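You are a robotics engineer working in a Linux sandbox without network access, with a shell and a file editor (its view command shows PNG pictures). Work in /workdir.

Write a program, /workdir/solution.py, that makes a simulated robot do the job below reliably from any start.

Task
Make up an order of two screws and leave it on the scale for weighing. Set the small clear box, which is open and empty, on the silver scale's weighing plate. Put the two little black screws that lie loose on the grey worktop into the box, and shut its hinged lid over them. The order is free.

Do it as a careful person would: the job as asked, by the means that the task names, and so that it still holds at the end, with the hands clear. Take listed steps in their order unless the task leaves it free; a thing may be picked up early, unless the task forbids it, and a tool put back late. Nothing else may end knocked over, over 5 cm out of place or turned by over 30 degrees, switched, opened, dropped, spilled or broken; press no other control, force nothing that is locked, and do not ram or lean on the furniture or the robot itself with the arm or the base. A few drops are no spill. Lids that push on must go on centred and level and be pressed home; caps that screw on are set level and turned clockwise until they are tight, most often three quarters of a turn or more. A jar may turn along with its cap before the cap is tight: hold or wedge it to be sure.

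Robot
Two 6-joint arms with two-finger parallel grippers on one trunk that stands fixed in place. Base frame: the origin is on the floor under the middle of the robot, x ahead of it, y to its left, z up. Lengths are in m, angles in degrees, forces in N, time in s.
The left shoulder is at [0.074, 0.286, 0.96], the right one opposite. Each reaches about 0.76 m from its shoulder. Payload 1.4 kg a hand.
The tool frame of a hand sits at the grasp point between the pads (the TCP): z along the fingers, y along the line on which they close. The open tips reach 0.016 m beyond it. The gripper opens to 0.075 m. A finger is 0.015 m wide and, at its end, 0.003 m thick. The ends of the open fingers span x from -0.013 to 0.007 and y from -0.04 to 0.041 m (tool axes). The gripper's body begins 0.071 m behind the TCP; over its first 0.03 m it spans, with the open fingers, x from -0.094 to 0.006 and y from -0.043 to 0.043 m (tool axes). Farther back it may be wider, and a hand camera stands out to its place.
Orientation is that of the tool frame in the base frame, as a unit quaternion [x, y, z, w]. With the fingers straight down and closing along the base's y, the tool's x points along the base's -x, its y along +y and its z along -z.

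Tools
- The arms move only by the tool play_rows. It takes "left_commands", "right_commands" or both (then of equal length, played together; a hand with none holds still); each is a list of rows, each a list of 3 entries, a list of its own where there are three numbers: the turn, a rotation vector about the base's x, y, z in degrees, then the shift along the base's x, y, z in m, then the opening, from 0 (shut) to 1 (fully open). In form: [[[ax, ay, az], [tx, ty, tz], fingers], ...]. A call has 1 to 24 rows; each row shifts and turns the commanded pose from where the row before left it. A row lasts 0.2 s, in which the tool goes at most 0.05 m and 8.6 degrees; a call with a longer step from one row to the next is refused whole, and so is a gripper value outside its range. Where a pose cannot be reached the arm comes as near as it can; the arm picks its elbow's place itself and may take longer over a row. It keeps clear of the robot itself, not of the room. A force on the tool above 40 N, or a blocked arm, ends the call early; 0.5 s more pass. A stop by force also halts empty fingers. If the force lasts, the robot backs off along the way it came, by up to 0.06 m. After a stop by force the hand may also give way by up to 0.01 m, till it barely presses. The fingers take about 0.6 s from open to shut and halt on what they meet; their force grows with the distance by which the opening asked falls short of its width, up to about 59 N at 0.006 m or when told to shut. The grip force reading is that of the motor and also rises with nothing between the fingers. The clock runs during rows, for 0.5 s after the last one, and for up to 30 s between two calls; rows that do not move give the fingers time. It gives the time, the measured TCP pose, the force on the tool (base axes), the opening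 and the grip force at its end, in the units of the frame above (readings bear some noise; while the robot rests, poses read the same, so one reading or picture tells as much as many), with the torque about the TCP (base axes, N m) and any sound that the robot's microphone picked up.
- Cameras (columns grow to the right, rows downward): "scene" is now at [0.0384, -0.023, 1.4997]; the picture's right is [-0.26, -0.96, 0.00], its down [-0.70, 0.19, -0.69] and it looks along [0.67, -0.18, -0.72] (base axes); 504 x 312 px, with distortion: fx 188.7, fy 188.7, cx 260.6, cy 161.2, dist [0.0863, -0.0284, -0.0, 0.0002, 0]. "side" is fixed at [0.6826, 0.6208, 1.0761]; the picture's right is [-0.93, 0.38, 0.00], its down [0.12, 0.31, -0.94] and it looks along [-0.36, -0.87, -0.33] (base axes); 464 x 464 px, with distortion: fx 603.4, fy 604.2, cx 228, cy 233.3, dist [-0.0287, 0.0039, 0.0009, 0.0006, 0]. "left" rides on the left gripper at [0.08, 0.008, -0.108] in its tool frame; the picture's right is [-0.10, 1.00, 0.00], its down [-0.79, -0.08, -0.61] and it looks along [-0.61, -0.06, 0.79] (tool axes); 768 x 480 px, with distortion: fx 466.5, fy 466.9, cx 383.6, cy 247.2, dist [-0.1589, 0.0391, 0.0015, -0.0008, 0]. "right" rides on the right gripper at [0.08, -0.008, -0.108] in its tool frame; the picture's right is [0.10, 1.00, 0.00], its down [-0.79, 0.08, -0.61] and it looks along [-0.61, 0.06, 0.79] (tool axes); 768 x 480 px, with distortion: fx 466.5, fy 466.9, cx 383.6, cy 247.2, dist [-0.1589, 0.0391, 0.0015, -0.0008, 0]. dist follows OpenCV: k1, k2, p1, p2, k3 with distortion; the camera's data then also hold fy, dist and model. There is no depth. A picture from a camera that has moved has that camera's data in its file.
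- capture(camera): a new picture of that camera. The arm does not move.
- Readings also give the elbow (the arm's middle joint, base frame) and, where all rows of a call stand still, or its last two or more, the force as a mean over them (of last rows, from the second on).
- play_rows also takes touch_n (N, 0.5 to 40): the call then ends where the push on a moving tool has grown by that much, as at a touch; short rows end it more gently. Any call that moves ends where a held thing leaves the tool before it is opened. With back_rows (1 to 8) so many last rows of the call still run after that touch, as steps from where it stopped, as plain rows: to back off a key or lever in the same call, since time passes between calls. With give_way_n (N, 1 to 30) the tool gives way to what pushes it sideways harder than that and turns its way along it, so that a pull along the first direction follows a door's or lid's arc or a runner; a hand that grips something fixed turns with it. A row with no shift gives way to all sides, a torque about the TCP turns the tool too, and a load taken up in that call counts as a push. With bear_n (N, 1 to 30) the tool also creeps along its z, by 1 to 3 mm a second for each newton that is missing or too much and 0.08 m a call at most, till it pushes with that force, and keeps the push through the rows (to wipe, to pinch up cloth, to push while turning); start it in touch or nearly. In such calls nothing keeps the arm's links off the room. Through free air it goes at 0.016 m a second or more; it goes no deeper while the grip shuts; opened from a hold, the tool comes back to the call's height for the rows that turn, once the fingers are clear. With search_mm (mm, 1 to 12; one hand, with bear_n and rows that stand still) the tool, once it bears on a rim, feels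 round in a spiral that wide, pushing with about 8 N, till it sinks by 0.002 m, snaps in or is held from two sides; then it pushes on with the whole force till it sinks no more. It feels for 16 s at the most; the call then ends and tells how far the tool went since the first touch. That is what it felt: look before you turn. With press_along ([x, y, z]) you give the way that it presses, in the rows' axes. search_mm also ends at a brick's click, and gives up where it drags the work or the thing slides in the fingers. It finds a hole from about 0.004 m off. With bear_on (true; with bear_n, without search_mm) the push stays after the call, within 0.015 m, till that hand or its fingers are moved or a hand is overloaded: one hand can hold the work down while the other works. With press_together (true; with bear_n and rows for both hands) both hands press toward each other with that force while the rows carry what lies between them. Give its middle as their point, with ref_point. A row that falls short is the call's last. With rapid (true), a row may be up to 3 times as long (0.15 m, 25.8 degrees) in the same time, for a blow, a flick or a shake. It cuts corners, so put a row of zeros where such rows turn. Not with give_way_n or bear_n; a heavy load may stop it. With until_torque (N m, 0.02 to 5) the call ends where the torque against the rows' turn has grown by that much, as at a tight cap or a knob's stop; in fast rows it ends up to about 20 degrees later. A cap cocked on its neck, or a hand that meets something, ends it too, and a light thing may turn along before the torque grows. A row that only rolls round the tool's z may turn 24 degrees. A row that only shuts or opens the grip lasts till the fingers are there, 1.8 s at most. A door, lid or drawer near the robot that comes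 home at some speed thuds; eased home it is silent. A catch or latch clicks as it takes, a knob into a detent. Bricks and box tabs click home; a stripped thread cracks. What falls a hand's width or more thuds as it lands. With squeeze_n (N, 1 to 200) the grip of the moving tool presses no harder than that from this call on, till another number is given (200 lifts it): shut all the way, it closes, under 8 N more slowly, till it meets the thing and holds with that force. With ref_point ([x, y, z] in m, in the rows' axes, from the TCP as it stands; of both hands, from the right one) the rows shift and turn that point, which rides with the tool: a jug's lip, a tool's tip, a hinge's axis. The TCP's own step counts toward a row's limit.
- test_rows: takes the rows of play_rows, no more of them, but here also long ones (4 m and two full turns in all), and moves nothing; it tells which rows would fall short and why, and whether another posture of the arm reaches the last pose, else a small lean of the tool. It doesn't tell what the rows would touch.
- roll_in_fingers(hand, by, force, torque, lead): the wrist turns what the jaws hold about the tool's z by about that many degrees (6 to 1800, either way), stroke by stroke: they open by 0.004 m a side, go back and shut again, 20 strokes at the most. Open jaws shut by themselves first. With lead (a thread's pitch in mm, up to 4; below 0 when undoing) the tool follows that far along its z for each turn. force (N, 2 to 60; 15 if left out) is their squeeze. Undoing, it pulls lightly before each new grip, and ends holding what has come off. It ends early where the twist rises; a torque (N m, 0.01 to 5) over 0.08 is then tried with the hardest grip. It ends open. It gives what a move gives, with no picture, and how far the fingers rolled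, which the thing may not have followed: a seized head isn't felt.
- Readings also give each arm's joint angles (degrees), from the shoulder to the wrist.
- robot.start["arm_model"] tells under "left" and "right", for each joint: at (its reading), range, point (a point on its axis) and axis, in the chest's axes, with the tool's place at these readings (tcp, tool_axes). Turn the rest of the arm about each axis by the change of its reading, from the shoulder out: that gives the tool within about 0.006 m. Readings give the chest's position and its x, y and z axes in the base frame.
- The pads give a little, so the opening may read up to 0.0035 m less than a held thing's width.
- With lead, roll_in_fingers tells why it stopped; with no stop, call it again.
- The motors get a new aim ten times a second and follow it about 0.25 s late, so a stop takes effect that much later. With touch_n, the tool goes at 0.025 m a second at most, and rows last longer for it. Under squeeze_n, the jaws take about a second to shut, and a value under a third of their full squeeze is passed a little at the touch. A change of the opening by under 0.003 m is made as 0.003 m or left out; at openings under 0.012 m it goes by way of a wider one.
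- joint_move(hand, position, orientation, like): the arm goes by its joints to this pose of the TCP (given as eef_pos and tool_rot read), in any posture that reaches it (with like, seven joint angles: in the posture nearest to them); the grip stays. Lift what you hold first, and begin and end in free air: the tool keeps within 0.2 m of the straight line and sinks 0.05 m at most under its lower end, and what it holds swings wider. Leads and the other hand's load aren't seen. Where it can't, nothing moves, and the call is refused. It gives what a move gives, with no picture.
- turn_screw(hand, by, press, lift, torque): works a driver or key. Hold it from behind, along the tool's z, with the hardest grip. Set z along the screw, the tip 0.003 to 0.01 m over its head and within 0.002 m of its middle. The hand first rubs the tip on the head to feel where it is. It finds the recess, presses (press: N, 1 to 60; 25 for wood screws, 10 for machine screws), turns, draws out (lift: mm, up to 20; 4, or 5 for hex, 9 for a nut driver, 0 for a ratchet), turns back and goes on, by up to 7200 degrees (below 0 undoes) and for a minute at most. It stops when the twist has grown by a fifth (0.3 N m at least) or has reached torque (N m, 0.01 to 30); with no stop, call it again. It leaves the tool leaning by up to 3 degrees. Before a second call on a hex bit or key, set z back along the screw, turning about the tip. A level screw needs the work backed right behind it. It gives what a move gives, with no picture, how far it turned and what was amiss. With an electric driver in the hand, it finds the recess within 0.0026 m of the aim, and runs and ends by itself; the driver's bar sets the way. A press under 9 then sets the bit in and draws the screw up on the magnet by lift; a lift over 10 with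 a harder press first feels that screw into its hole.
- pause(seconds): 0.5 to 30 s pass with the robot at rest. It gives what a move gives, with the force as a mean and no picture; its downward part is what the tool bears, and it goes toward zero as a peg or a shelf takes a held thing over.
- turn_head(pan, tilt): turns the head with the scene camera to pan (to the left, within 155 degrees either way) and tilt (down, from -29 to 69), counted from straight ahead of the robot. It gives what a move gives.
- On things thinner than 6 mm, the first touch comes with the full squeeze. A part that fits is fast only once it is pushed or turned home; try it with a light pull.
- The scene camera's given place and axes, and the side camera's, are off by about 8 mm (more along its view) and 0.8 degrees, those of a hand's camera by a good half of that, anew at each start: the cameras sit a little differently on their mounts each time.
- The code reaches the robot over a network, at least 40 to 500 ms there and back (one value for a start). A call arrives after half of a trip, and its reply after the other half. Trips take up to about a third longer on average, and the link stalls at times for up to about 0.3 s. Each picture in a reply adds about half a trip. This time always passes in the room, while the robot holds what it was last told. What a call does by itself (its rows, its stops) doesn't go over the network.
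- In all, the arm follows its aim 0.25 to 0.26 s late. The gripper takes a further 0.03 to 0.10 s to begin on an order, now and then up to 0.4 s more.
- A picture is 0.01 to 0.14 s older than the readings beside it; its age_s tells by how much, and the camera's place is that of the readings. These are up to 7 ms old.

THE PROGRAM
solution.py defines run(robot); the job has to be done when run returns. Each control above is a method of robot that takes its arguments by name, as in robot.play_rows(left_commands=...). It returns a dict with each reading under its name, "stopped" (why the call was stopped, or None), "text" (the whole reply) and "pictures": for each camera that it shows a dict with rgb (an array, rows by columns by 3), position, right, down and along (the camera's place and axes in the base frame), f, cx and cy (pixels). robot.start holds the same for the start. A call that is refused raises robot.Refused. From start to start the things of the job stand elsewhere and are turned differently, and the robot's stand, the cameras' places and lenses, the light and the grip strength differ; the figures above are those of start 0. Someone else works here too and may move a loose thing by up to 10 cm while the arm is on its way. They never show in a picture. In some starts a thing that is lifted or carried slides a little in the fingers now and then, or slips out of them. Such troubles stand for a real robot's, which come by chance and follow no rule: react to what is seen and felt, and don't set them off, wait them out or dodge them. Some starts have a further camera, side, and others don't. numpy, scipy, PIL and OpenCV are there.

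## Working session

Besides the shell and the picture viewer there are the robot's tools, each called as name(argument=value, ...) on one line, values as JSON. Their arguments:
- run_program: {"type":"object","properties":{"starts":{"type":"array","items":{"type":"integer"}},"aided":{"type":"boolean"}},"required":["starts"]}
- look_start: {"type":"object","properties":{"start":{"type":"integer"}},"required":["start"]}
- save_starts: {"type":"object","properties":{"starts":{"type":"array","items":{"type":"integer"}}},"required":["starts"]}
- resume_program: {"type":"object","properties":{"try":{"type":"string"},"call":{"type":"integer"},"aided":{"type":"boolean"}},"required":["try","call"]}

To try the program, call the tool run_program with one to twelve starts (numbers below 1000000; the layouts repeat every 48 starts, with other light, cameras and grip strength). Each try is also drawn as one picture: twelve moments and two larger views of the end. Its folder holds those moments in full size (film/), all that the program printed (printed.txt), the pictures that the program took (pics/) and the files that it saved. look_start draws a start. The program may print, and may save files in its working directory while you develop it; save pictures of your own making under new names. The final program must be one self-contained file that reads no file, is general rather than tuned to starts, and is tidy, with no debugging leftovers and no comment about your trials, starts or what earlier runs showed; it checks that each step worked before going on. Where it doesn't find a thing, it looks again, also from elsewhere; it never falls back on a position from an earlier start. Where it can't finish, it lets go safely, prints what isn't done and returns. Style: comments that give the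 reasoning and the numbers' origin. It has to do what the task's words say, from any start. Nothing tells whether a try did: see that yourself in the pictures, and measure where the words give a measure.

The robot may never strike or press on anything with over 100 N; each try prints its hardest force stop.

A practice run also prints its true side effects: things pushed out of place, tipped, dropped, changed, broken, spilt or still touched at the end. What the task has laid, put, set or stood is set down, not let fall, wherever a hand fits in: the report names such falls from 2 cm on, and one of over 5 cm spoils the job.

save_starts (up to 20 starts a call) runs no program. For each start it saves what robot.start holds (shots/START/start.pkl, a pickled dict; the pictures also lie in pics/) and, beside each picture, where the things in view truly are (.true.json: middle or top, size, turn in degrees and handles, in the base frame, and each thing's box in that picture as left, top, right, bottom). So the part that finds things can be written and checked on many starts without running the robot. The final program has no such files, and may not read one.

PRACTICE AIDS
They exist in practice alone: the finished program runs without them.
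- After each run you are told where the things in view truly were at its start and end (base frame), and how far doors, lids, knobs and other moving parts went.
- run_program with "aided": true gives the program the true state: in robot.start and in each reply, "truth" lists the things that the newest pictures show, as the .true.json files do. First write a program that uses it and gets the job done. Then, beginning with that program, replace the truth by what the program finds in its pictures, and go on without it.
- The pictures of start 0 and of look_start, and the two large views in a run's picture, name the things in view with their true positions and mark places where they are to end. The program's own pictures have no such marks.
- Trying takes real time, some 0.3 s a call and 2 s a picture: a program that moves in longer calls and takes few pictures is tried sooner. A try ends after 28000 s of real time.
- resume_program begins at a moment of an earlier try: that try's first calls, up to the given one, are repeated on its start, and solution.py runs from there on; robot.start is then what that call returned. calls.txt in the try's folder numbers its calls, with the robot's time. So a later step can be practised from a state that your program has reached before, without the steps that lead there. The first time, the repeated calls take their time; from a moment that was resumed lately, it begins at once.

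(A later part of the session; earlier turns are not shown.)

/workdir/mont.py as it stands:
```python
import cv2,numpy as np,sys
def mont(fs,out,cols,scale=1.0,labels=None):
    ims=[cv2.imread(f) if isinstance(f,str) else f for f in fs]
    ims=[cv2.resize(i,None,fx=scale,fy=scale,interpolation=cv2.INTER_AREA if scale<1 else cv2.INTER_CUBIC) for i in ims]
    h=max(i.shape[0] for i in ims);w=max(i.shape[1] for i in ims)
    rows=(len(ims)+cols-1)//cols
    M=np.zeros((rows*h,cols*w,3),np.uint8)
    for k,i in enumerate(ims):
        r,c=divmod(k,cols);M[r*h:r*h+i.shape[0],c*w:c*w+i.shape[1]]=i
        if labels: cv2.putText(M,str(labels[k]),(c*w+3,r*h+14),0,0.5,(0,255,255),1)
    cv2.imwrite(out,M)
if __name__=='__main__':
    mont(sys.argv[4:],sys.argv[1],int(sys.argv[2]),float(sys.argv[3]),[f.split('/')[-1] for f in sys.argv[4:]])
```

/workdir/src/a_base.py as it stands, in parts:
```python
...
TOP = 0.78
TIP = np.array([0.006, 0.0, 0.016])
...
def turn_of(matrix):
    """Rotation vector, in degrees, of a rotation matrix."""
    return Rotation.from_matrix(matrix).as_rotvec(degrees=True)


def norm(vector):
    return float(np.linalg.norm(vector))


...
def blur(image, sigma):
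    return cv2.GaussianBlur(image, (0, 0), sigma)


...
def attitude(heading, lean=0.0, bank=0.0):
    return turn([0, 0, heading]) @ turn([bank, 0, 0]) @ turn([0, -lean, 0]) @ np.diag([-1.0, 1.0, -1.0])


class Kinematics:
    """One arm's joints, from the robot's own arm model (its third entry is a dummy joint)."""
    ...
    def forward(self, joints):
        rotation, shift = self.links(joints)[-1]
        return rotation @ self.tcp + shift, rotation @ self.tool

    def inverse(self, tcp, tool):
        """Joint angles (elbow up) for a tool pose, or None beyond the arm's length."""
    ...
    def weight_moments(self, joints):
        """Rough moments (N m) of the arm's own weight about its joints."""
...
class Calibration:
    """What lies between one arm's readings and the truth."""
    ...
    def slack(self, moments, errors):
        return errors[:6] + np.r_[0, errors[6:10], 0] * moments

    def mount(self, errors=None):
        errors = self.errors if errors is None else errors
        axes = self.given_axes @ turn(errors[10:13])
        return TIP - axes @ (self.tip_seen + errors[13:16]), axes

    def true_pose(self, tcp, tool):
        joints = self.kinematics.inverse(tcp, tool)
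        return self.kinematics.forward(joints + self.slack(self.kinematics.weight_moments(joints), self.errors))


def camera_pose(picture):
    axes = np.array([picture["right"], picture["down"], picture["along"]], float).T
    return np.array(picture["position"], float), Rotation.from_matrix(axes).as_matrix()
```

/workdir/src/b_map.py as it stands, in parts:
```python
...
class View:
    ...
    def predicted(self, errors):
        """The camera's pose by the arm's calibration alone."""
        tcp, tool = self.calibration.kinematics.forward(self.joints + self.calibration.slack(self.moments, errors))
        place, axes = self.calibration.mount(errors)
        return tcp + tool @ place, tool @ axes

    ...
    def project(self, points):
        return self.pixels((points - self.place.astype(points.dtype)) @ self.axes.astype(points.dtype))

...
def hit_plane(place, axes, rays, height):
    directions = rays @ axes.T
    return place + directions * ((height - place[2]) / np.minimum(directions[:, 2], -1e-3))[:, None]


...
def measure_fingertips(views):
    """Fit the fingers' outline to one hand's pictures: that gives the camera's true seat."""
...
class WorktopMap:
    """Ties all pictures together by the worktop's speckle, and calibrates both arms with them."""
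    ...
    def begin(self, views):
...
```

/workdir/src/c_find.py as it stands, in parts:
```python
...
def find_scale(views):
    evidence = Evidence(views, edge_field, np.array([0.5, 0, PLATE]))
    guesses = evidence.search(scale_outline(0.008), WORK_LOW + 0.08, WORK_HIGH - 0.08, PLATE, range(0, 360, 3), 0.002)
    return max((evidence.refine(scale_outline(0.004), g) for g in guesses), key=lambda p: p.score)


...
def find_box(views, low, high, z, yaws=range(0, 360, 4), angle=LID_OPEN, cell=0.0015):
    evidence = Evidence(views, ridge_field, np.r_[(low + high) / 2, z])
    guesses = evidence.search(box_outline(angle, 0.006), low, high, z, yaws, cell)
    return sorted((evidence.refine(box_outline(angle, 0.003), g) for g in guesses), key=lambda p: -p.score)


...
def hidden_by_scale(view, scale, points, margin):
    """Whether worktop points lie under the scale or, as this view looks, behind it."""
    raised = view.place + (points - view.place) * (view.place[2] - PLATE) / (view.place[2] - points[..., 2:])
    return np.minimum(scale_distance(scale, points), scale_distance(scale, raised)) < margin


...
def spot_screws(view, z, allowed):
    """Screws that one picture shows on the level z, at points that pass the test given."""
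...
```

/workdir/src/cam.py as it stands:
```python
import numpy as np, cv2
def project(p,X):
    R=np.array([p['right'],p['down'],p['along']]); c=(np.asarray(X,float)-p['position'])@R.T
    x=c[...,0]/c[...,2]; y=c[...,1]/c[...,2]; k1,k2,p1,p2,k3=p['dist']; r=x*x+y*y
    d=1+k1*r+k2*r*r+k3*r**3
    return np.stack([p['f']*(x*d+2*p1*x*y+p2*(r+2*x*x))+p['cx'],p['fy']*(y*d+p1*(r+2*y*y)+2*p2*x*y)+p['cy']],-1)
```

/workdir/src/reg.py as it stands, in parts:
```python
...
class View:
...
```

```bash
cd /workdir; mv src/kin.py src/cam.py src/reg.py old/ 2>/dev/null
cat > src/d_arm.py <<'EOF'


FULL_GAP = 0.075


class Arm:
    """Moves one hand's fingertips to true places, and takes its pictures."""

    def __init__(self, robot, name):
        self.robot, self.name, self.reply = robot, name, robot.start
        self.side = 1 if name == "left" else -1
        self.kinematics = Kinematics(robot.start["arm_model"][name], np.array(robot.start["chest position"]))
        self.calibration = Calibration(self.kinematics, robot.start["pictures"][name], *self.reading())
        self.opening = self.gap()
        self.offset = np.zeros(3)

    def reading(self):
        return (np.array(self.reply[self.name + "_eef_pos"]),
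                Rotation.from_quat(self.reply[self.name + "_tool_rot"]).as_matrix())

    def gap(self):
        return self.reply[self.name + "_finger_gap"]

    def pose(self):
        """Where the fingertips truly are, and the tool's true axes."""
        tcp, tool = self.calibration.true_pose(*self.reading())
        return tcp + tool @ TIP + self.offset, tool

    def play(self, steps, **options):
        rows = [[[float(a) for a in rotation], [float(s) for s in shift], float(np.clip(self.opening / FULL_GAP, 0, 1))]
                for rotation, shift in steps]
        for first in range(0, len(rows), 24):
            self.reply = self.robot.play_rows(**{self.name + "_commands": rows[first:first + 24]}, **options)
            if self.reply["stopped"]:
                return False
        return True

    def follow(self, poses, pace=0.03, **options):
        """Take the fingertips through these poses in straight lines."""
        steps = []
        tcp, tool = self.reading()
        for tip, axes in poses:
            goal, goal_tool = self.calibration.reading_for(tip - self.offset - axes @ TIP, axes)
            shift, rotation = goal - tcp, turn_of(goal_tool @ tool.T)
            count = int(max(norm(shift) / pace, norm(rotation) / 7)) + 1
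            steps += [(rotation / count, shift / count)] * count
            tcp, tool = goal, goal_tool
        return self.play(steps, **options)

    def go(self, tip, tool, pace=0.03, within=0.004, **options):
        for _ in range(6):
            if not self.follow([(tip, tool)], pace, **options):
                return False
            if norm(self.pose()[0] - tip) < within:
                break
        return True

    def grip(self, opening, **options):
        self.opening = opening
        return self.play([(np.zeros(3), np.zeros(3))], **options)

    def picture(self):
        return self.robot.capture(camera=self.name)["pictures"][self.name]
EOF
python3 - <<'EOF'
s=open('/workdir/src/a_base.py').read()
s=s.replace('''

def camera_pose''','''
    def reading_for(self, tcp, tool):
        joints = self.kinematics.inverse(tcp, tool)
        return self.kinematics.forward(joints - self.slack(self.kinematics.weight_moments(joints), self.errors))


def camera_pose''')
open('/workdir/src/a_base.py','w').write(s)
EOF
cat > src/z_tap.py <<'EOF'


import pickle, time, os
np.set_printoptions(precision=1, suppress=True, linewidth=200)
class Tap:
    """dev only: records calls; replays the first calls of an earlier try"""
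    def __init__(self, robot, replay=None, upto=0):
        self.robot, self.log, self.old, self.upto = robot, [], replay, upto
        self.start = replay[0][2] if replay else robot.start
        self.log.append(('start', {}, self.start))
        if robot is not None: self.Refused = robot.Refused
        self.things = {}
    def live(self): return len(self.log) > self.upto
    def __getattr__(self, name):
        def call(**kw):
            if not self.live():
                n, _, reply = self.old[len(self.log)]
                assert n == name, (len(self.log), n, name)
            else:
                if self.robot is None: raise EOFError('log ends')
                reply = getattr(self.robot, name)(**kw)
            self.log.append((name, kw, reply))
            return reply
        return call
    def save(self): pickle.dump(self.log, open('log.pkl', 'wb'))
def truth_line(tr):
    out = []
    for t in tr or []:
        if t['name'] == 'clear screw box': out.append(f"box {t['centre']} y{t['yaw']} t{t['tilt']}")
        if t['name'] == 'screw box lid': out.append(f"lid {t['now']}")
        if t['name'] == 'motor screw': out.append(f"scr {t['centre']} y{t['yaw']} t{t['tilt']}")
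    return ' | '.join(out)
def ps(p): return f'({p.point[0]:.4f},{p.point[1]:.4f},{p.yaw:.1f}; {p.score:.2f})'
def show(arm, tag='', goal=None):
    if not arm.robot.live(): return
    r, h = arm.reply, arm.name
    tip = arm.pose()[0]
    extra = [l for l in r['text'].split('\n') if 'sound' in l.lower() or 'heard' in l.lower()]
    print(f"#{len(arm.robot.log)-1} {tag}", (tip - (0 if goal is None else goal)) * 1000, 'F', r[h + '_contact_force'], 'gap', r[h + '_finger_gap'], r[h + '_finger_force'], r['stopped'] or '', *extra)
def tell(robot, tag='', cam='side'):
    r = robot.capture(camera=cam)
    if robot.live(): print(f"#{len(robot.log)-1} {tag}", truth_line(r.get('truth')))
def run(robot):
    tap = Tap(robot, pickle.load(open(f'/workdir/runs/{RESUME[0]}/log.pkl', 'rb')), RESUME[1]) if RESUME else Tap(robot)
    try: main(tap)
    finally: tap.save()
EOF
cat > build.py <<'EOF'
import sys,glob
# build.py [final] | [exp file] [resume_try call]
a=sys.argv[1:]
parts=[open(f).read() for f in sorted(glob.glob('/workdir/src/[a-y]_*.py'))]
if a and a[0]=='final':
    open('/workdir/solution.py','w').write(''.join(parts)); sys.exit()
exp=open(a.pop(0)).read() if a and a[0].endswith('.py') else 'main = run\n'
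res=(a[0],int(a[1])) if a else None
open('/workdir/solution.py','w').write(''.join(parts)+'\n\n'+exp+f'\nRESUME={res!r}\n'+open('/workdir/src/z_tap.py').read())
EOF
mkdir -p exp; cat > exp/common.py <<'EOF'
class Job:
    def __init__(s, robot):
        s.robot = robot; s.arms = {h: Arm(robot, h) for h in ('right', 'left')}
        s.map = WorktopMap([a.calibration for a in s.arms.values()])
    def park(s, a): a.go(np.array([0.28, 0.30 * a.side, 0.96]), attitude(0), within=1)
    def survey(s):
        views = []
        s.park(s.arms['left'])
        for a in s.arms.values():
            shots = []
            for tip, head, lean, gap in (((0.33, 0.20, 0.96), 0, -5, 0.075), ((0.42, 0.22, 0.92), 0, 15, 0.03), ((0.40, 0.12, 0.93), 15, 0, 0.0)):
                a.opening = gap
                a.go(np.array(tip) * [1, a.side, 1], attitude(-head * a.side, lean), within=1)
                s.robot.pause(seconds=0.5) if 0 else None
                shots.append((a.picture(), a.calibration, a.gap()))
            print('tips', measure_fingertips([View(*x) for x in shots]))
            views += [View(*x) for x in shots]
            s.park(a)
        s.map.begin(views); print([v.matches for v in views])
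        s.scale = find_scale(views); s.views = views
        s.box = find_box(views[:3], np.array([0.38, -0.28]), np.array([0.68, 0.05]), TOP)[0]
        print('scale', ps(s.scale), 'box', ps(s.box))
        s.screws = []
        for v in views:
            for f in spot_screws(v, TOP, lambda p: (p[:, 0] > 0.3) & (p[:, 0] < 0.74) & ~hidden_by_scale(v, s.scale, p, 0.002)):
                if f.score > 0.85 and all(norm(f.point - o.point) > 0.01 for o in s.screws): s.screws.append(f)
        s.screws.sort(key=lambda p: p.point[1]); print([ps(p) for p in s.screws])
    def look(s, a, loaded=False):
        v = View(a.picture(), a.calibration, a.gap(), loaded); before = a.pose()[0]
        s.map.add(v)
        a.offset = np.zeros(3)
        if v.matches >= 40: a.offset = v.place + v.axes @ a.calibration.tip_seen - a.pose()[0]
        if s.robot.live(): print(f'#{len(s.robot.log)-1} look', v.matches, (a.pose()[0] - before) * 1000, a.offset * 1000, truth_line(s.robot.log[-1][2].get('truth')))
        return v
EOF
cat > exp/e1.py <<'EOF'
exec(open('/workdir/exp/common.py').read())
def main(robot):
    j = Job(robot); j.survey(); a = j.arms['right']
    tool = attitude(10, 15); a.opening = 0.02
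    p = np.array([0.42, -0.20, 0.84])
    for d in ([0, 0, 0], [0, 0, -0.03], [0.01, 0, 0], [-0.005, 0.005, 0], [0, -0.005, -0.02]):
        p = p + d
        for k in range(4):
            a.follow([(p, tool)]); show(a, f'set{k} {turn_of(a.pose()[1] @ tool.T)}', p)
        if d[2]: j.look(a)
    for k in range(12):
        a.play([(np.zeros(3), [0, 0, -0.002])]); show(a, 'down')
    j.look(a, True)
    for k in range(5):
        a.play([(np.zeros(3), [0, 0, 0.004])]); show(a, 'up')
    a.go(p, tool, within=0.001); show(a, 'back')
    a.play([(np.zeros(3), np.zeros(3))] * 10, bear_n=2, press_along=[0, 0, -1]); show(a, 'bear'); print(a.reply['text'])
    j.look(a, True)
    a.go(p, tool, within=0.001); show(a, 'back')
EOF
python3 build.py exp/e1.py; python3 -c "import ast;ast.parse(open('solution.py').read())"
```

```text
(no output)
```

run_program(starts=[8], aided=true)

```text
start 8: the program ran to its end; ended at 76 s after 69 calls; force stops 0; side effects: none; picture: runs/007_start8/film.png
truly, at the start (base frame, m): clear screw box middle [0.55, -0.114, 0.785], turned -5.0 degrees; kitchen scale pan top [0.574, 0.01, 0.798], turned -90.0 degrees; motor screw middle [0.447, -0.112, 0.783], turned 153.0 degrees; screw box top [0.55, -0.114, 0.784], turned -5.0 degrees; motor screw middle [0.452, 0.131, 0.783], turned -107.0 degrees; screw box lid middle [0.553, -0.082, 0.8], turned to 150.0 degrees (shut 0.0, open 150.0); kitchen scale tare button middle [0.47, -0.045, 0.799], slid to -0.0 (shut 0.0, open 0.002); kitchen scale middle [0.556, 0.01, 0.789], turned -90.0 degrees; top drawer middle [0.561, 0.01, 0.668], slid to 0.0 (shut 0.0, open 0.365)
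truly, at the end (base frame, m): clear screw box middle [0.55, -0.114, 0.785], turned -5.0 degrees; kitchen scale pan top [0.574, 0.01, 0.798], turned -90.0 degrees; motor screw middle [0.447, -0.112, 0.783], turned 153.0 degrees; screw box top [0.55, -0.114, 0.784], turned -5.0 degrees; motor screw middle [0.452, 0.131, 0.783], turned -107.0 degrees; screw box lid middle [0.553, -0.082, 0.8], turned to 150.0 degrees (shut 0.0, open 150.0); kitchen scale tare button middle [0.47, -0.045, 0.799], slid to -0.0 (shut 0.0, open 0.002); kitchen scale middle [0.556, 0.01, 0.789], turned -90.0 degrees; top drawer middle [0.561, 0.01, 0.668], slid to 0.0 (shut 0.0, open 0.365); sprung minus contact middle [0.418, 0.549, 0.776], slid to -0.0 (shut 0.0, open 0.005); bottom right parts cabinet drawer middle [0.765, -0.136, 0.82], slid to 0.0 (shut 0.0, open 0.125); bench brush middle [0.3, 0.59, 0.764], turned -80.0 degrees; second drawer middle [0.561, 0.01, 0.55], slid to 0.0 (shut 0.0, open 0.365); test button middle [0.463, 0.543, 0.771], slid to -0.0 (shut 0.0, open 0.003); middle right parts cabinet drawer middle [0.765, -0.136, 0.917], slid to 0.0 (shut 0.0, open 0.125); cell tester middle [0.45, 0.57, 0.765], turned -99.0 degrees
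truly, parts that move: screw box lid turns from 0 (shut) to 150 (open) degrees: 150 at the start, 150 to 150 on the way, 150 at the end; kitchen scale tare button slides from 0 (shut) to 2 (open) mm: -0 at the start, -0 to -0 on the way, -0 at the end; top drawer slides from 0 (shut) to 365 (open) mm: 0 at the start, 0 to 0 on the way, 0 at the end; sprung minus contact slides from 0 (shut) to 5 (open) mm: -0 at the start, -0 to -0 on the way, -0 at the end; test button slides from 0 (shut) to 3 (open) mm: -0 at the start, -0 to -0 on the way, -0 at the end; top right parts cabinet drawer slides from 0 (shut) to 125 (open) mm: 0 at the start, 0 to 0 on the way, 0 at the end; middle right parts cabinet drawer slides from 0 (shut) to 125 (open) mm: 0 at the start, 0 to 0 on the way, 0 at the end; bottom right parts cabinet drawer slides from 0 (shut) to 125 (open) mm: 0 at the start, 0 to 0 on the way, 0 at the end
F [-0.9, -0.1, 1.5] gap 0.02 0.0 
#39 down [ 424.  -199.4  786.6] F [0.1, -0.4, 0.8] gap 0.02 0.1 
#40 down [ 424.8 -199.3  785.4] F [-0.5, 0.0, 2.1] gap 0.02 0.0 
#41 down [ 425.4 -198.8  783.7] F [0.3, 0.1, 0.8] gap 0.02 0.1 
#42 down [ 425.4 -199.1  782.1] F [-0.3, -0.3, 3.1] gap 0.02 0.1 
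#43 down [ 425.5 -199.4  782. ] F [-0.7, -0.1, 3.5] gap 0.02 0.0 
#44 down [ 425.3 -198.9  781.9] F [-0.8, 0.2, 5.6] gap 0.02 0.1 
#45 down [ 425.4 -199.2  781.8] F [-1.6, -0.1, 6.4] gap 0.02 0.1 
#46 down [ 425.4 -199.1  781.7] F [-1.7, -0.1, 8.4] gap 0.02 0.2 
#47 down [ 425.4 -199.3  781.7] F [-1.7, 0.0, 8.2] gap 0.02 0.0 
#48 down [ 425.4 -199.1  781.6] F [-2.6, -0.2, 8.8] gap 0.0198 0.0 
#49 down [ 425.1 -199.4  781.6] F [-2.1, -0.8, 10.7] gap 0.0198 0.0 
#50 look 157 [-0.3 -0.1  3.4] [-0.8 -0.3  3.6] box [0.55, -0.114, 0.785] y-5.0 t0 | scr [0.447, -0.112, 0.783] y153.0 t0 | scr [0.452, 0.131, 0.783] y-107.0 t0 | lid 150.0
#51 up [ 424.9 -199.6  785.2] F [-2.5, -0.5, 8.7] gap 0.02 0.1 
#52 up [ 424.8 -199.4  785.4] F [0.1, 0.1, 6.4] gap 0.02 0.0 
#53 up [ 424.8 -199.5  785.5] F [0.6, -0.2, 3.7] gap 0.02 0.1 
#54 up [ 424.8 -199.5  785.7] F [0.6, 0.2, 1.7] gap 0.02 0.2 
#55 up [ 424.8 -199.5  786. ] F [1.2, 0.0, -0.3] gap 0.02 0.7 
#61 back [ 427.6 -199.6  791.4] F [1.5, 0.8, -0.3] gap 0.02 0.1 
#62 bear [ 430.4 -198.8  785.4] F [-0.7, 0.4, 4.7] gap 0.02 0.1 
time_s: 69.3
left_eef_pos: [0.288, 0.2996, 0.9722]
left_tool_rot: [0.005, 1.0, 0.0, -0.004]
left_contact_force: [1.1, -0.5, 0.8]
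left_mean force: [1.08, -0.15, 0.07]
left_ft_torque: [0.07, -0.04, 0.01]
left_finger_gap: 0.0
left_finger_force: 41.8
left_joint angles: [0.2, 0.5, 0.0, 105.9, 74.1, 90.0, -0.4]
left_elbow: [0.082, 0.3, 1.2241]
right_eef_pos: [0.4282, -0.2066, 0.7953]
right_tool_rot: [-0.096, 0.986, 0.014, 0.133]
right_contact_force: [-0.7, 0.4, 4.7]
right_mean force: [-0.64, 0.3, 4.26]
right_ft_torque: [0.01, 0.01, 0.01]
right_finger_gap: 0.02
right_finger_force: 0.1
right_joint angles: [14.2, 30.6, 0.0, 109.2, 24.8, 90.6, 2.9]
right_elbow: [0.2099, -0.2619, 1.1869]
right joints allow a turn about the tool's z of: [120.0, -120.0]
chest position: [-0.0001, -0.0, 0.96]
chest axes: [[1.0, 0.0, 0.0001], [0.0, 1.0, 0.0], [-0.0001, 0.0, 1.0]]
head pan, tilt: [4.4, 47.7]
#63 look 248 [-1.1 -0.5  0.5] [-2.  -0.8  4. ] box [0.55, -0.114, 0.785] y-5.0 t0 | scr [0.447, -0.112, 0.783] y153.0 t0 | scr [0.452, 0.131, 0.783] y-107.0 t0 | lid 150.0
#69 back [ 425.  -199.4  790.1] F [4.5, 0.3, -0.6] gap 0.02 0.0
```

```bash
cd /workdir; head -48 runs/007_start8/printed.txt; head -20 runs/007_start8/calls.txt
```

```text
tips 0.7818365209551937
tips 0.722815002586792
[822, 417, 1061, 923, 507, 1206]
scale (0.5570,0.0225,1.6; 0.62) box (0.5535,-0.1036,-3.3; 0.55)
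['(0.4497,-0.1041,155.0; 0.96)', '(0.4495,0.1399,-105.0; 0.94)']
#16 set0 [ 0.1  0.5 -0.1] [-8.3 -1.2  1.2] F [-6.6, -3.3, 0.2] gap 0.02 0.1 
#17 set1 [ 0.1 -0.1  0. ] [ 1.9  0.9 -0.1] F [-0.1, -0.8, 0.7] gap 0.02 0.2 
#18 set2 [ 0.2 -0.1 -0.1] [ 2.2  0.2 -0.1] F [0.1, 0.2, 0.2] gap 0.02 0.3 
#19 set3 [ 0.1 -0.  -0.1] [ 0.8  0.1 -1. ] F [2.4, -0.1, 0.9] gap 0.02 0.1 
#20 set0 [ 0.1 -0.6  0.1] [1.6 0.4 5.2] F [-3.0, -0.8, 1.8] gap 0.02 0.0 
#21 set1 [-0.2 -0.1 -0. ] [-0.5 -0.6  0. ] F [0.6, -0.7, 2.1] gap 0.02 0.0 
#22 set2 [-0.1  0.2 -0.1] [-0.5 -0.8 -0.7] F [-4.3, -0.6, 1.6] gap 0.02 0.0 
#23 set3 [-0.1  0.2  0. ] [-0.7 -0.2 -0.8] F [-1.6, -1.0, 1.0] gap 0.02 0.0 
#24 look 130 [-1.1 -2.  -0.4] [-0.6 -1.5  0.2] box [0.55, -0.114, 0.785] y-5.0 t0 | scr [0.447, -0.112, 0.783] y153.0 t0 | scr [0.452, 0.131, 0.783] y-107.0 t0 | lid 150.0
#25 set0 [ 0.   0.1 -0. ] [-1.8  0.4 -2.4] F [-5.3, -1.7, 0.1] gap 0.02 0.2 
#26 set1 [ 0.  -0.2 -0. ] [ 0.2  0.6 -0.5] F [-4.1, -1.2, -0.6] gap 0.02 0.2 
#27 set2 [ 0.1 -0.   0.2] [ 0.9 -0.1  0.8] F [-4.5, -0.9, 0.5] gap 0.02 0.0 
#28 set3 [ 0.1 -0.   0.2] [1.  0.  0.9] F [-3.3, -0.1, 0.4] gap 0.02 0.1 
#29 set0 [ 0.1  0.4 -0.1] [ 1.  -1.2 -2.3] F [3.0, -0.4, 0.3] gap 0.02 0.1 
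#30 set1 [-0.4  0.4 -0.1] [-1.4 -0.3 -2.9] F [5.3, -0.1, -0.9] gap 0.02 0.1 
#31 set2 [ 0.   0.  -0.1] [-0.7  0.6 -0.1] F [-1.5, -0.1, -0.5] gap 0.02 0.1 
#32 set3 [ 0.  0. -0.] [-0.7  0.4 -0.1] F [-0.6, -0.9, -0.6] gap 0.02 0.0 
#33 set0 [ 0.2 -1.3  0.2] [4.3 2.9 8.5] F [-2.2, 0.6, 3.3] gap 0.02 0.1 
#34 set1 [ 0.1  0.1 -0. ] [-0.5 -0.8 -1.3] F [-0.5, 1.0, 2.3] gap 0.02 0.1 
#35 set2 [-0.   0.1 -0. ] [-0.5 -0.7 -1.2] F [-0.2, 0.5, 0.4] gap 0.02 0.1 
#36 set3 [-0.   0.1 -0. ] [-0.5 -0.7 -1.1] F [-1.1, 0.2, 0.6] gap 0.02 0.1 
#37 look 115 [-0.2  1.3 -0.3] [-0.5 -0.2  0.2] box [0.55, -0.114, 0.785] y-5.0 t0 | scr [0.447, -0.112, 0.783] y153.0 t0 | scr [0.452, 0.131, 0.783] y-107.0 t0 | lid 150.0
#38 down [ 424.2 -199.5  788.2] F [-0.9, -0.1, 1.5] gap 0.02 0.0 
#39 down [ 424.  -199.4  786.6] F [0.1, -0.4, 0.8] gap 0.02 0.1 
#40 down [ 424.8 -199.3  785.4] F [-0.5, 0.0, 2.1] gap 0.02 0.0 
#41 down [ 425.4 -198.8  783.7] F [0.3, 0.1, 0.8] gap 0.02 0.1 
#42 down [ 425.4 -199.1  782.1] F [-0.3, -0.3, 3.1] gap 0.02 0.1 
#43 down [ 425.5 -199.4  782. ] F [-0.7, -0.1, 3.5] gap 0.02 0.0 
#44 down [ 425.3 -198.9  781.9] F [-0.8, 0.2, 5.6] gap 0.02 0.1 
#45 down [ 425.4 -199.2  781.8] F [-1.6, -0.1, 6.4] gap 0.02 0.1 
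#46 down [ 425.4 -199.1  781.7] F [-1.7, -0.1, 8.4] gap 0.02 0.2 
#47 down [ 425.4 -199.3  781.7] F [-1.7, 0.0, 8.2] gap 0.02 0.0 
#48 down [ 425.4 -199.1  781.6] F [-2.6, -0.2, 8.8] gap 0.0198 0.0 
#49 down [ 425.1 -199.4  781.6] F [-2.1, -0.8, 10.7] gap 0.0198 0.0 
#50 look 157 [-0.3 -0.1  3.4] [-0.8 -0.3  3.6] box [0.55, -0.114, 0.785] y-5.0 t0 | scr [0.447, -0.112, 0.783] y153.0 t0 | scr [0.452, 0.131, 0.783] y-107.0 t0 | lid 150.0
#51 up [ 424.9 -199.6  785.2] F [-2.5, -0.5, 8.7] gap 0.02 0.1 
#52 up [ 424.8 -199.4  785.4] F [0.1, 0.1, 6.4] gap 0.02 0.0 
#53 up [ 424.8 -199.5  785.5] F [0.6, -0.2, 3.7] gap 0.02 0.1 
#54 up [ 424.8 -199.5  785.7] F [0.6, 0.2, 1.7] gap 0.02 0.2 
#55 up [ 424.8 -199.5  786. ] F [1.2, 0.0, -0.3] gap 0.02 0.7 
#61 back [ 427.6 -199.6  791.4] F [1.5, 0.8, -0.3] gap 0.02 0.1 
#62 bear [ 430.4 -198.8  785.4] F [-0.7, 0.4, 4.7] gap 0.02 0.1 
time_s: 69.3
1 2.2 s play_rows
2 4.0 s play_rows
3 4.2 s capture
4 5.8 s play_rows
5 6.0 s capture
6 7.7 s play_rows
7 7.9 s capture
8 10.8 s play_rows
9 12.3 s play_rows
10 12.5 s capture
11 14.2 s play_rows
12 14.4 s capture
13 16.0 s play_rows
14 16.2 s capture
15 19.1 s play_rows
16 25.8 s play_rows
17 26.8 s play_rows
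18 27.7 s play_rows
19 28.6 s play_rows
20 29.5 s play_rows
```

```bash
cd /workdir; cat > dev.py <<'EOF'
import pickle,sys,time,glob,os
from mont import mont
for f in sorted(glob.glob('/workdir/src/[a-y]_*.py')): exec(compile(open(f).read(),f,'exec'))
_run=globals().get('run')
RESUME=None
exec(open('/workdir/src/z_tap.py').read())
np.set_printoptions(precision=2,suppress=True,linewidth=220)
def getlog(t): return pickle.load(open(glob.glob(f'/workdir/runs/{t}*')[0]+'/log.pkl','rb'))
def replayer(t,loud=True):
    L=getlog(t); tap=Tap(None,L,len(L)-1)
    if loud:
        class Loud(Tap):
            def live(s): return sys._getframe(1).f_code.co_name!='call' or len(s.log)>s.upto
        tap=Loud(None,L,len(L)-1)
    return tap
def ortho(V,z,xr,yr,res,grid=0.02):
    X,Y=np.meshgrid(np.arange(*xr,res),np.arange(*yr,res)); P=np.dstack([X,Y,np.full_like(X,z)]).astype(np.float32)
    acc=0;w=0
    for v in V:
        uv=v.project(P); m=cv2.remap(v.free,uv,None,0).astype(float)[...,None]
        acc=acc+m*cv2.remap(v.rgb[...,::-1].copy(),uv,None,cv2.INTER_CUBIC); w=w+m
    im=(255*(acc/np.maximum(w,1)/255)**0.7).astype(np.uint8)
    if grid:
        for x in np.arange(np.ceil(xr[0]/grid)*grid,xr[1]-res,grid):
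            for y in np.arange(np.ceil(yr[0]/grid)*grid,yr[1]-res,grid):
                cv2.circle(im,(int(round((x-xr[0])/res)),int(round((y-yr[0])/res))),1,(0,0,255) if abs(x*10-round(x*10))<1e-6 or abs(y*10-round(y*10))<1e-6 else (0,255,0),-1)
    return im
def overlay(v,P,size=400,span=0.06,c=None,gamma=0.7,dots=True):
    X=P.mean(0) if c is None else c; m=v.project(X); w=span*v.focal/np.linalg.norm(X-v.place); k=size/2/w
    A=np.array([[k,0,size/2-k*m[0]],[0,k,size/2-k*m[1]]])
    im=cv2.warpAffine((255*(v.rgb[...,::-1]/255.)**gamma).astype(np.uint8),A,(size,size),flags=cv2.INTER_CUBIC)
    if dots:
        for p in v.project(P): cv2.circle(im,tuple(np.round(A@np.r_[p,1]).astype(int)),1,(0,0,255),-1)
    return im
def finger_points(v):
    place,axes=v.calibration.mount()
    share=np.linspace(0,1,4)[:,None,None]
    pts=(FINGER[:-1]+share*np.diff(FINGER,axis=0)).reshape(-1,3)
    pts=np.concatenate([(pts+[0,v.gap/2,0])*[1,s,1] for s in(-1,1)])
    return ((pts-place)@axes)@v.axes.T+v.place
def pic(L,k,cam=None,gamma=0.7):
    p=L[k][2]['pictures']; p=p[cam or list(p)[0]]
    return (255*(p['rgb'][...,::-1]/255.)**gamma).astype(np.uint8)
EOF
cat > t2.py <<'EOF'
exec(open('dev.py').read()); exec(open('exp/e1.py').read())
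import io,contextlib
tap=replayer('007',False)
J=[]
_J=Job
class Job(_J):
    def __init__(s,r): _J.__init__(s,r); J.append(s)
main(tap); j=J[0]
V=j.map.views
for a in j.arms.values(): print(a.calibration.errors[:13],a.calibration.errors[13:]*1000,(a.calibration.tip_seen-(TIP-a.calibration.given_place)@a.calibration.given_axes)*1000)
ims=[overlay(v,finger_points(v),450,0.045 if v.gap>0.05 else 0.025) for v in V[:3]+V[-3:]]
mont(ims,'v/a.png',3)
for v in V[-4:]: print(v.matches,(v.place+v.axes@v.calibration.tip_seen)*1000,turn_of(v.axes@v.predicted(v.calibration.errors)[1].T))
EOF
python3 t2.py 2>&1 | tail -8
```

```text
head pan, tilt: [4.4, 47.7]
#69 back [ 424.95 -199.39  790.13] F [4.5, 0.3, -0.6] gap 0.02 0.0 
[ 1.14 -0.32 -0.37 -0.29  0.82  2.25  0.04 -0.12  0.55  0.05 -0.48 -0.14 -0.07] [-0.03 -0.11  0.63] [ 3.92 -2.92  1.54]
[-1.63 -0.88  0.03  1.66 -0.16 -0.58  0.06  0.03  0.59  0.05 -0.31 -0.2  -0.24] [-0.04 -0.04  0.27] [ -1.78   5.1  -11.58]
432 [ 418.2  -202.2   808.76] [ 0.08  0.03 -0.08]
406 [ 424.33 -199.45  788.64] [0.14 0.07 0.16]
369 [ 424.78 -199.5   785.04] [-1.23 -1.    0.17]
248 [ 429.24 -199.32  785.9 ] [-1.31 -0.77  0.01]
```

View /workdir/v/a.png

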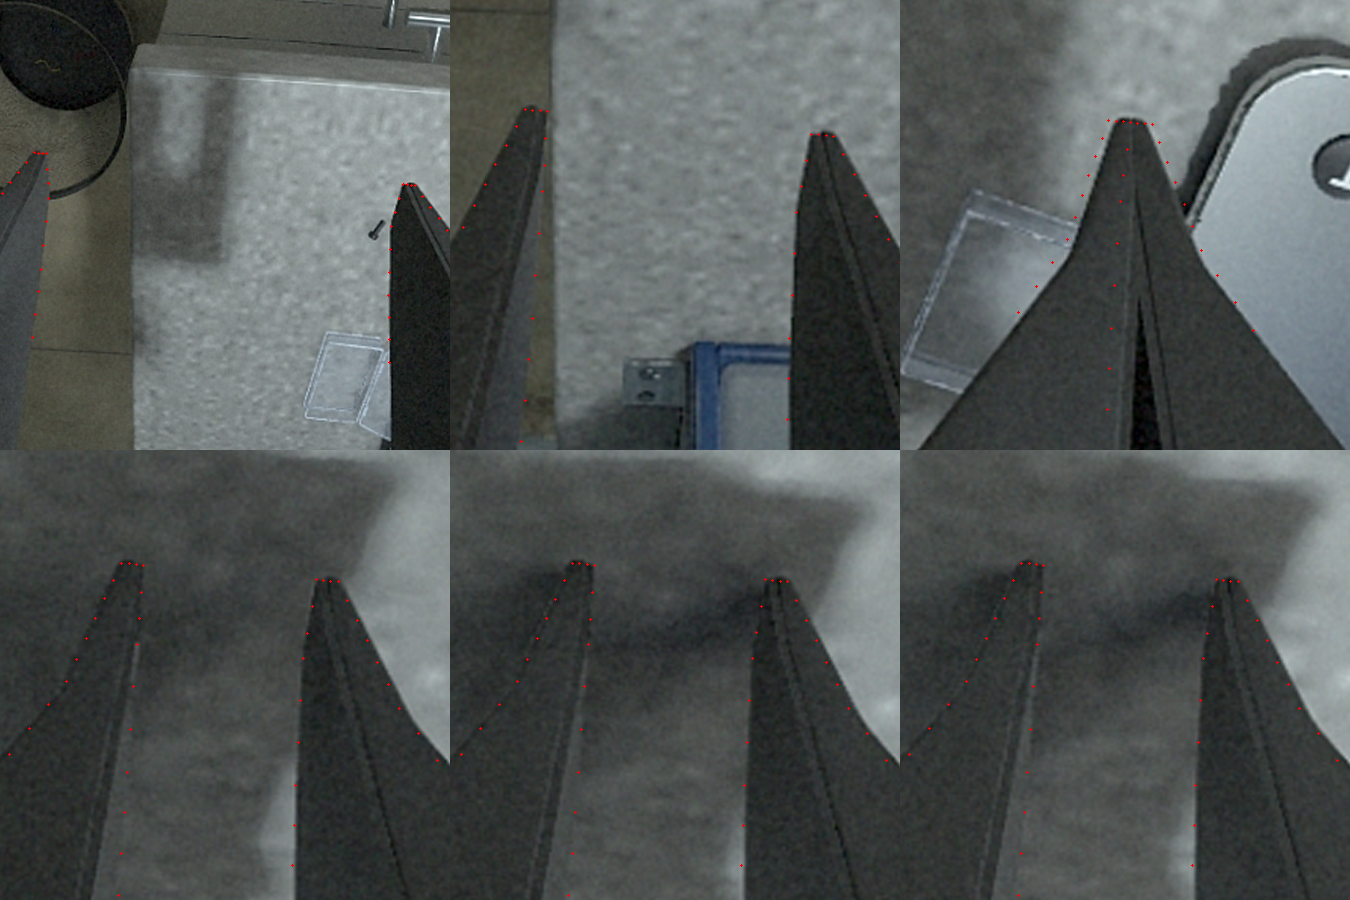

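```bash
cd /workdir; cat >> t2.py <<'EOF'
ims=[]
for v in V[-4:]:
    P=finger_points(v); c=v.place+v.axes@v.calibration.tip_seen
    im=overlay(v,P,600,0.03,c=c,gamma=1,dots=False).astype(float); im=blur(im,2)
    ims.append(np.clip((im-15)*3.0,0,255).astype(np.uint8))
mont(ims,'v/a.png',2)
a=j.arms['right']
for vs in ([V[0],V[1]],[V[0],V[1],V[-4]],V[:3],[V[0],V[-3]]):
    q=measure_fingertips(vs); print(q,(a.calibration.tip_seen-(TIP-a.calibration.given_place)@a.calibration.given_axes)*1000,[v.gap for v in vs])
EOF
python3 t2.py 2>&1 | tail -4; ls runs/007_start8/film | head -20
```

```text
0.9124959241649016 [ 3.92 -3.31  2.1 ] [0.075, 0.0306]
0.9156076621011263 [ 3.87 -3.34  2.25] [0.075, 0.0306, 0.02]
0.7818365209551937 [ 3.92 -2.92  1.54] [0.075, 0.0306, 0.0]
0.8899417555094552 [ 3.81 -3.33  2.4 ] [0.075, 0.02]
00_0s.png
01_6s.png
02_19s.png
03_26s.png
04_31s.png
05_37s.png
06_47s.png
07_53s.png
08_58s.png
09_64s.png
10_75s.png
11_76s.png
```

View /workdir/v/a.png

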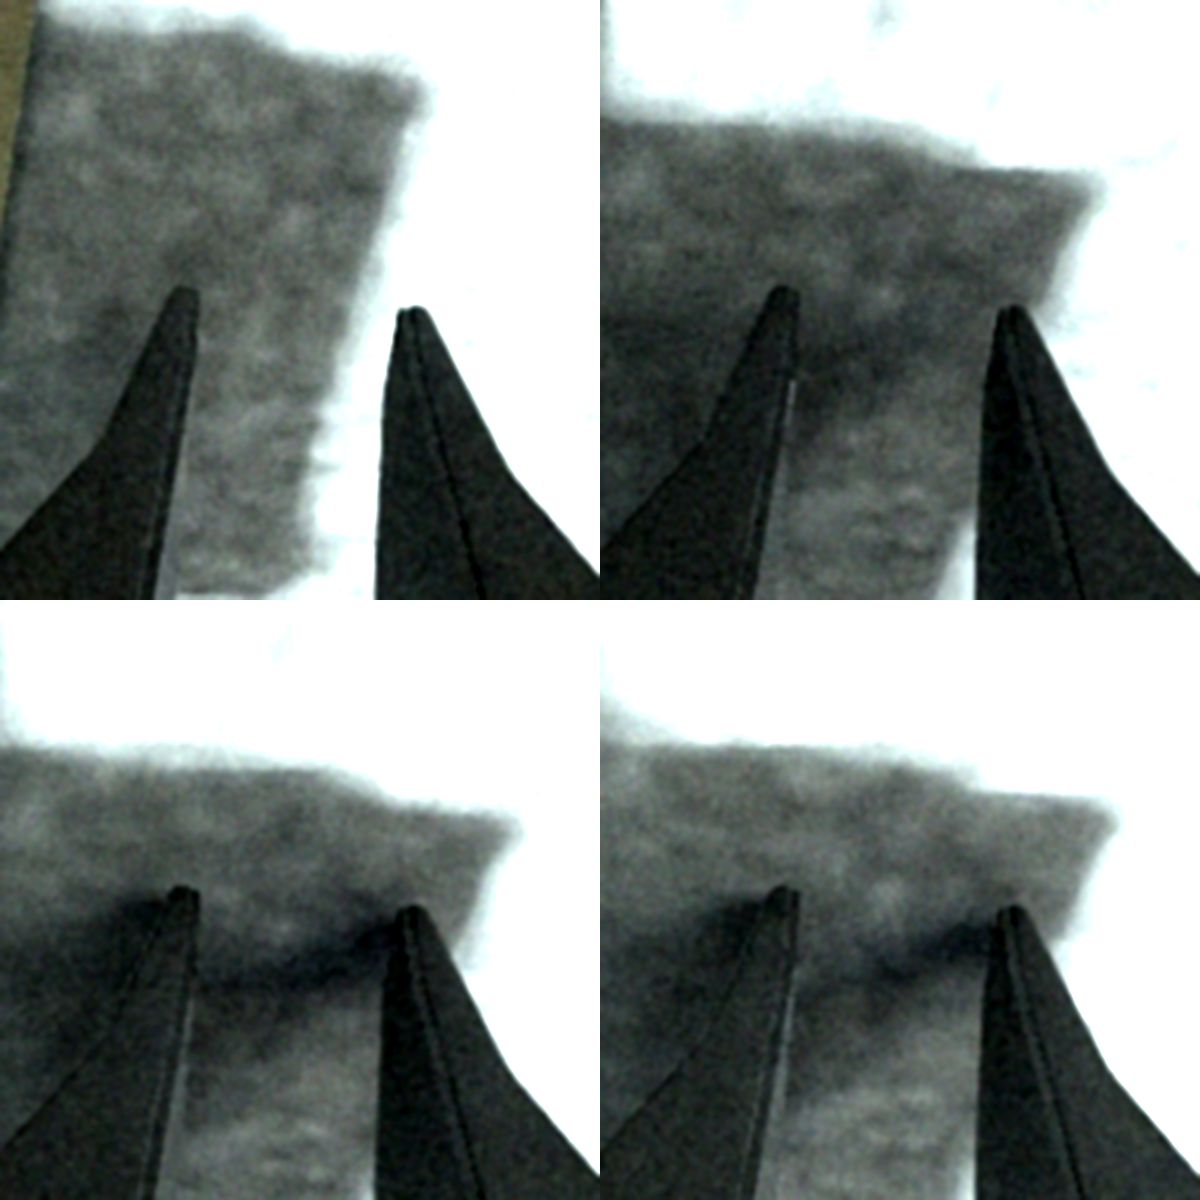

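```bash
cd /workdir; cat > t2.py <<'EOF'
exec(open('dev.py').read()); exec(open('exp/e1.py').read())
tap=replayer('007',False)
J=[]
_J=Job
class Job(_J):
    def __init__(s,r): _J.__init__(s,r); J.append(s)
import io,contextlib
with contextlib.redirect_stdout(io.StringIO()): main(tap)
j=J[0]
V=j.map.views
for a,b,ra,rb in j.map.links:
    pa,pb=hit_plane(a.place,a.axes,ra,TOP),hit_plane(b.place,b.axes,rb,TOP)
    A=np.c_[pa[:,:2]-pa[:,:2].mean(0),np.ones(len(pa))]
    sol=np.linalg.lstsq(A,(pb-pa)[:,:2],rcond=None)[0]
    print(V.index(a),V.index(b),len(ra),'rms',np.sqrt(((pa-pb)**2).sum(1).mean())*1000,'scale%',sol[0,0]*100,sol[1,1]*100,'shift',sol[2]*1000, 'ext',pa[:,:2].min(0),pa[:,:2].max(0))
for v in V: print(v.place*1000, v.focal)
print(j.arms['right'].calibration.tip_seen*1000)
p=tap.start['pictures']['right']; print({k:p[k] for k in p if k!='rgb'})
mont([ortho([v],TOP,(0.34,0.60),(-0.30,-0.04),0.0005) for v in (V[0],V[2],V[-4],V[-2])],'v/a.png',2)
EOF
python3 t2.py 2>&1 | tail -50
```

```text
1 0 102 rms 0.3149461780619074 scale% -0.06755890935547397 -0.19725371895123198 shift [ 0.   -0.08] ext [ 0.44 -0.22] [ 0.59 -0.  ]
2 0 241 rms 0.22960874152600935 scale% -0.02903613141865801 0.005461477946947768 shift [-0.    0.02] ext [ 0.37 -0.22] [0.59 0.22]
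2 1 137 rms 0.21907596404730015 scale% -0.026612697933599386 0.03214662565999401 shift [-0.   -0.03] ext [ 0.42 -0.22] [0.69 0.01]
3 2 240 rms 0.20316054108078396 scale% 0.001506404505751852 0.009804975223596198 shift [0.01 0.02] ext [ 0.38 -0.21] [0.62 0.26]
3 0 162 rms 0.2187841325648378 scale% -0.02877658365841141 0.00294942459199254 shift [-0.01  0.02] ext [ 0.38 -0.21] [0.63 0.25]
3 1 55 rms 0.2892838089444725 scale% 0.03400876101929824 0.14654068860384709 shift [-0.01 -0.01] ext [ 0.42 -0.21] [0.63 0.14]
4 2 113 rms 0.2670634552659444 scale% 0.04933126591332844 -0.10227293854330713 shift [ 0.01 -0.02] ext [0.41 0.01] [0.6  0.26]
4 3 144 rms 0.259780753897544 scale% -0.007740964470216102 -0.10889889659578919 shift [0.   0.04] ext [0.41 0.01] [0.64 0.26]
4 0 68 rms 0.2128481816481034 scale% -0.17590489377411536 -0.09747878663461071 shift [0.01 0.01] ext [0.41 0.01] [0.64 0.22]
5 2 330 rms 0.19086368493749842 scale% -0.004112337020034679 -0.00292819140041594 shift [-0.   -0.01] ext [ 0.37 -0.22] [0.65 0.26]
5 3 322 rms 0.19423140059522037 scale% -0.01520616762825535 0.002177233596532126 shift [-0. -0.] ext [ 0.37 -0.21] [0.64 0.26]
5 4 182 rms 0.2544215560895777 scale% -0.028159310395940967 0.10635026924018835 shift [-0. -0.] ext [ 0.39 -0.13] [0.7  0.28]
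5 0 249 rms 0.20658109792640927 scale% -0.0022023048192081687 -0.008100506844940162 shift [-0.01  0.01] ext [ 0.37 -0.22] [0.64 0.25]
5 1 123 rms 0.2233065808075848 scale% -0.08115884471823023 -0.07228826200937127 shift [ 0.01 -0.02] ext [ 0.42 -0.22] [0.63 0.17]
6 2 56 rms 0.25231859086154634 scale% -0.03617958058554054 0.08464481988177429 shift [0.01 0.01] ext [ 0.38 -0.23] [ 0.48 -0.03]
6 1 24 rms 0.2902104654685986 scale% 0.20828352317456464 0.3333190222205653 shift [ 0.02 -0.03] ext [ 0.44 -0.14] [ 0.49 -0.03]
6 0 50 rms 0.15733293867793186 scale% 0.03783518969364084 0.10737551092264734 shift [-0.02 -0.02] ext [ 0.38 -0.23] [ 0.48 -0.03]
7 6 54 rms 0.1205921736651094 scale% -0.02105309137439493 -0.003676381928326188 shift [-0.02 -0.02] ext [ 0.38 -0.23] [ 0.49 -0.04]
7 2 43 rms 0.25348567893732393 scale% -0.10150142138847255 0.13658783304389507 shift [-0.01  0.01] ext [ 0.38 -0.18] [ 0.48 -0.04]
7 1 18 rms 0.2532224046889929 scale% 0.11928583982106948 0.5435463437629954 shift [0.05 0.02] ext [ 0.44 -0.13] [ 0.49 -0.04]
8 7 69 rms 0.6647296143479203 scale% 0.1438890815797935 -0.13089624167878736 shift [ 0.09 -0.1 ] ext [ 0.38 -0.31] [0.52 0.01]
8 6 52 rms 0.9638819735594405 scale% -2.003628461144752 1.290581022922919 shift [-0.12  0.06] ext [ 0.38 -0.23] [ 0.48 -0.04]
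8 2 36 rms 0.9064892485470696 scale% -1.6678113928258445 2.050089825354641 shift [-0.04  0.1 ] ext [ 0.39 -0.18] [ 0.48 -0.06]
9 6 50 rms 0.891513087041653 scale% -2.4566063887089347 0.7633843753457759 shift [-0.13  0.1 ] ext [ 0.38 -0.23] [ 0.48 -0.04]
9 7 79 rms 0.7492429428216631 scale% -0.6937727952176032 -0.1277576301483065 shift [-0.03  0.05] ext [ 0.38 -0.31] [0.55 0.01]
9 8 119 rms 0.6699394643206412 scale% 0.5765481819509288 -0.002707935952260167 shift [ 0.06 -0.02] ext [ 0.38 -0.34] [0.55 0.04]
[ 265.98 -200.59 1093.72] 466.5
[ 320.75 -218.45 1029.64] 466.5
[ 329.49 -141.35 1054.21] 466.5
[ 259.92  223.04 1082.06] 466.5
[ 318.61  236.06 1018.72] 466.5
[ 332.42  162.08 1044.26] 466.5
[ 319.06 -230.39  912.2 ] 466.5
[ 324.84 -228.12  891.6 ] 466.5
[ 323.3  -225.88  886.67] 466.5
[ 325.84 -225.53  885.62] 466.5
[  3.53 -19.98 144.6 ]
{'position': array([ 0.17, -0.12,  1.13]), 'right': array([-0.1 ,  0.99, -0.  ]), 'down': array([0.79, 0.08, 0.61]), 'along': array([ 0.61,  0.06, -0.79]), 'f': 466.5, 'cx': 383.6, 'cy': 247.2, 'fy': 466.9, 'dist': array([-0.16,  0.04,  0.  , -0.  ,  0.  ]), 'model': 'radial', 'age_s': 0.027}
```

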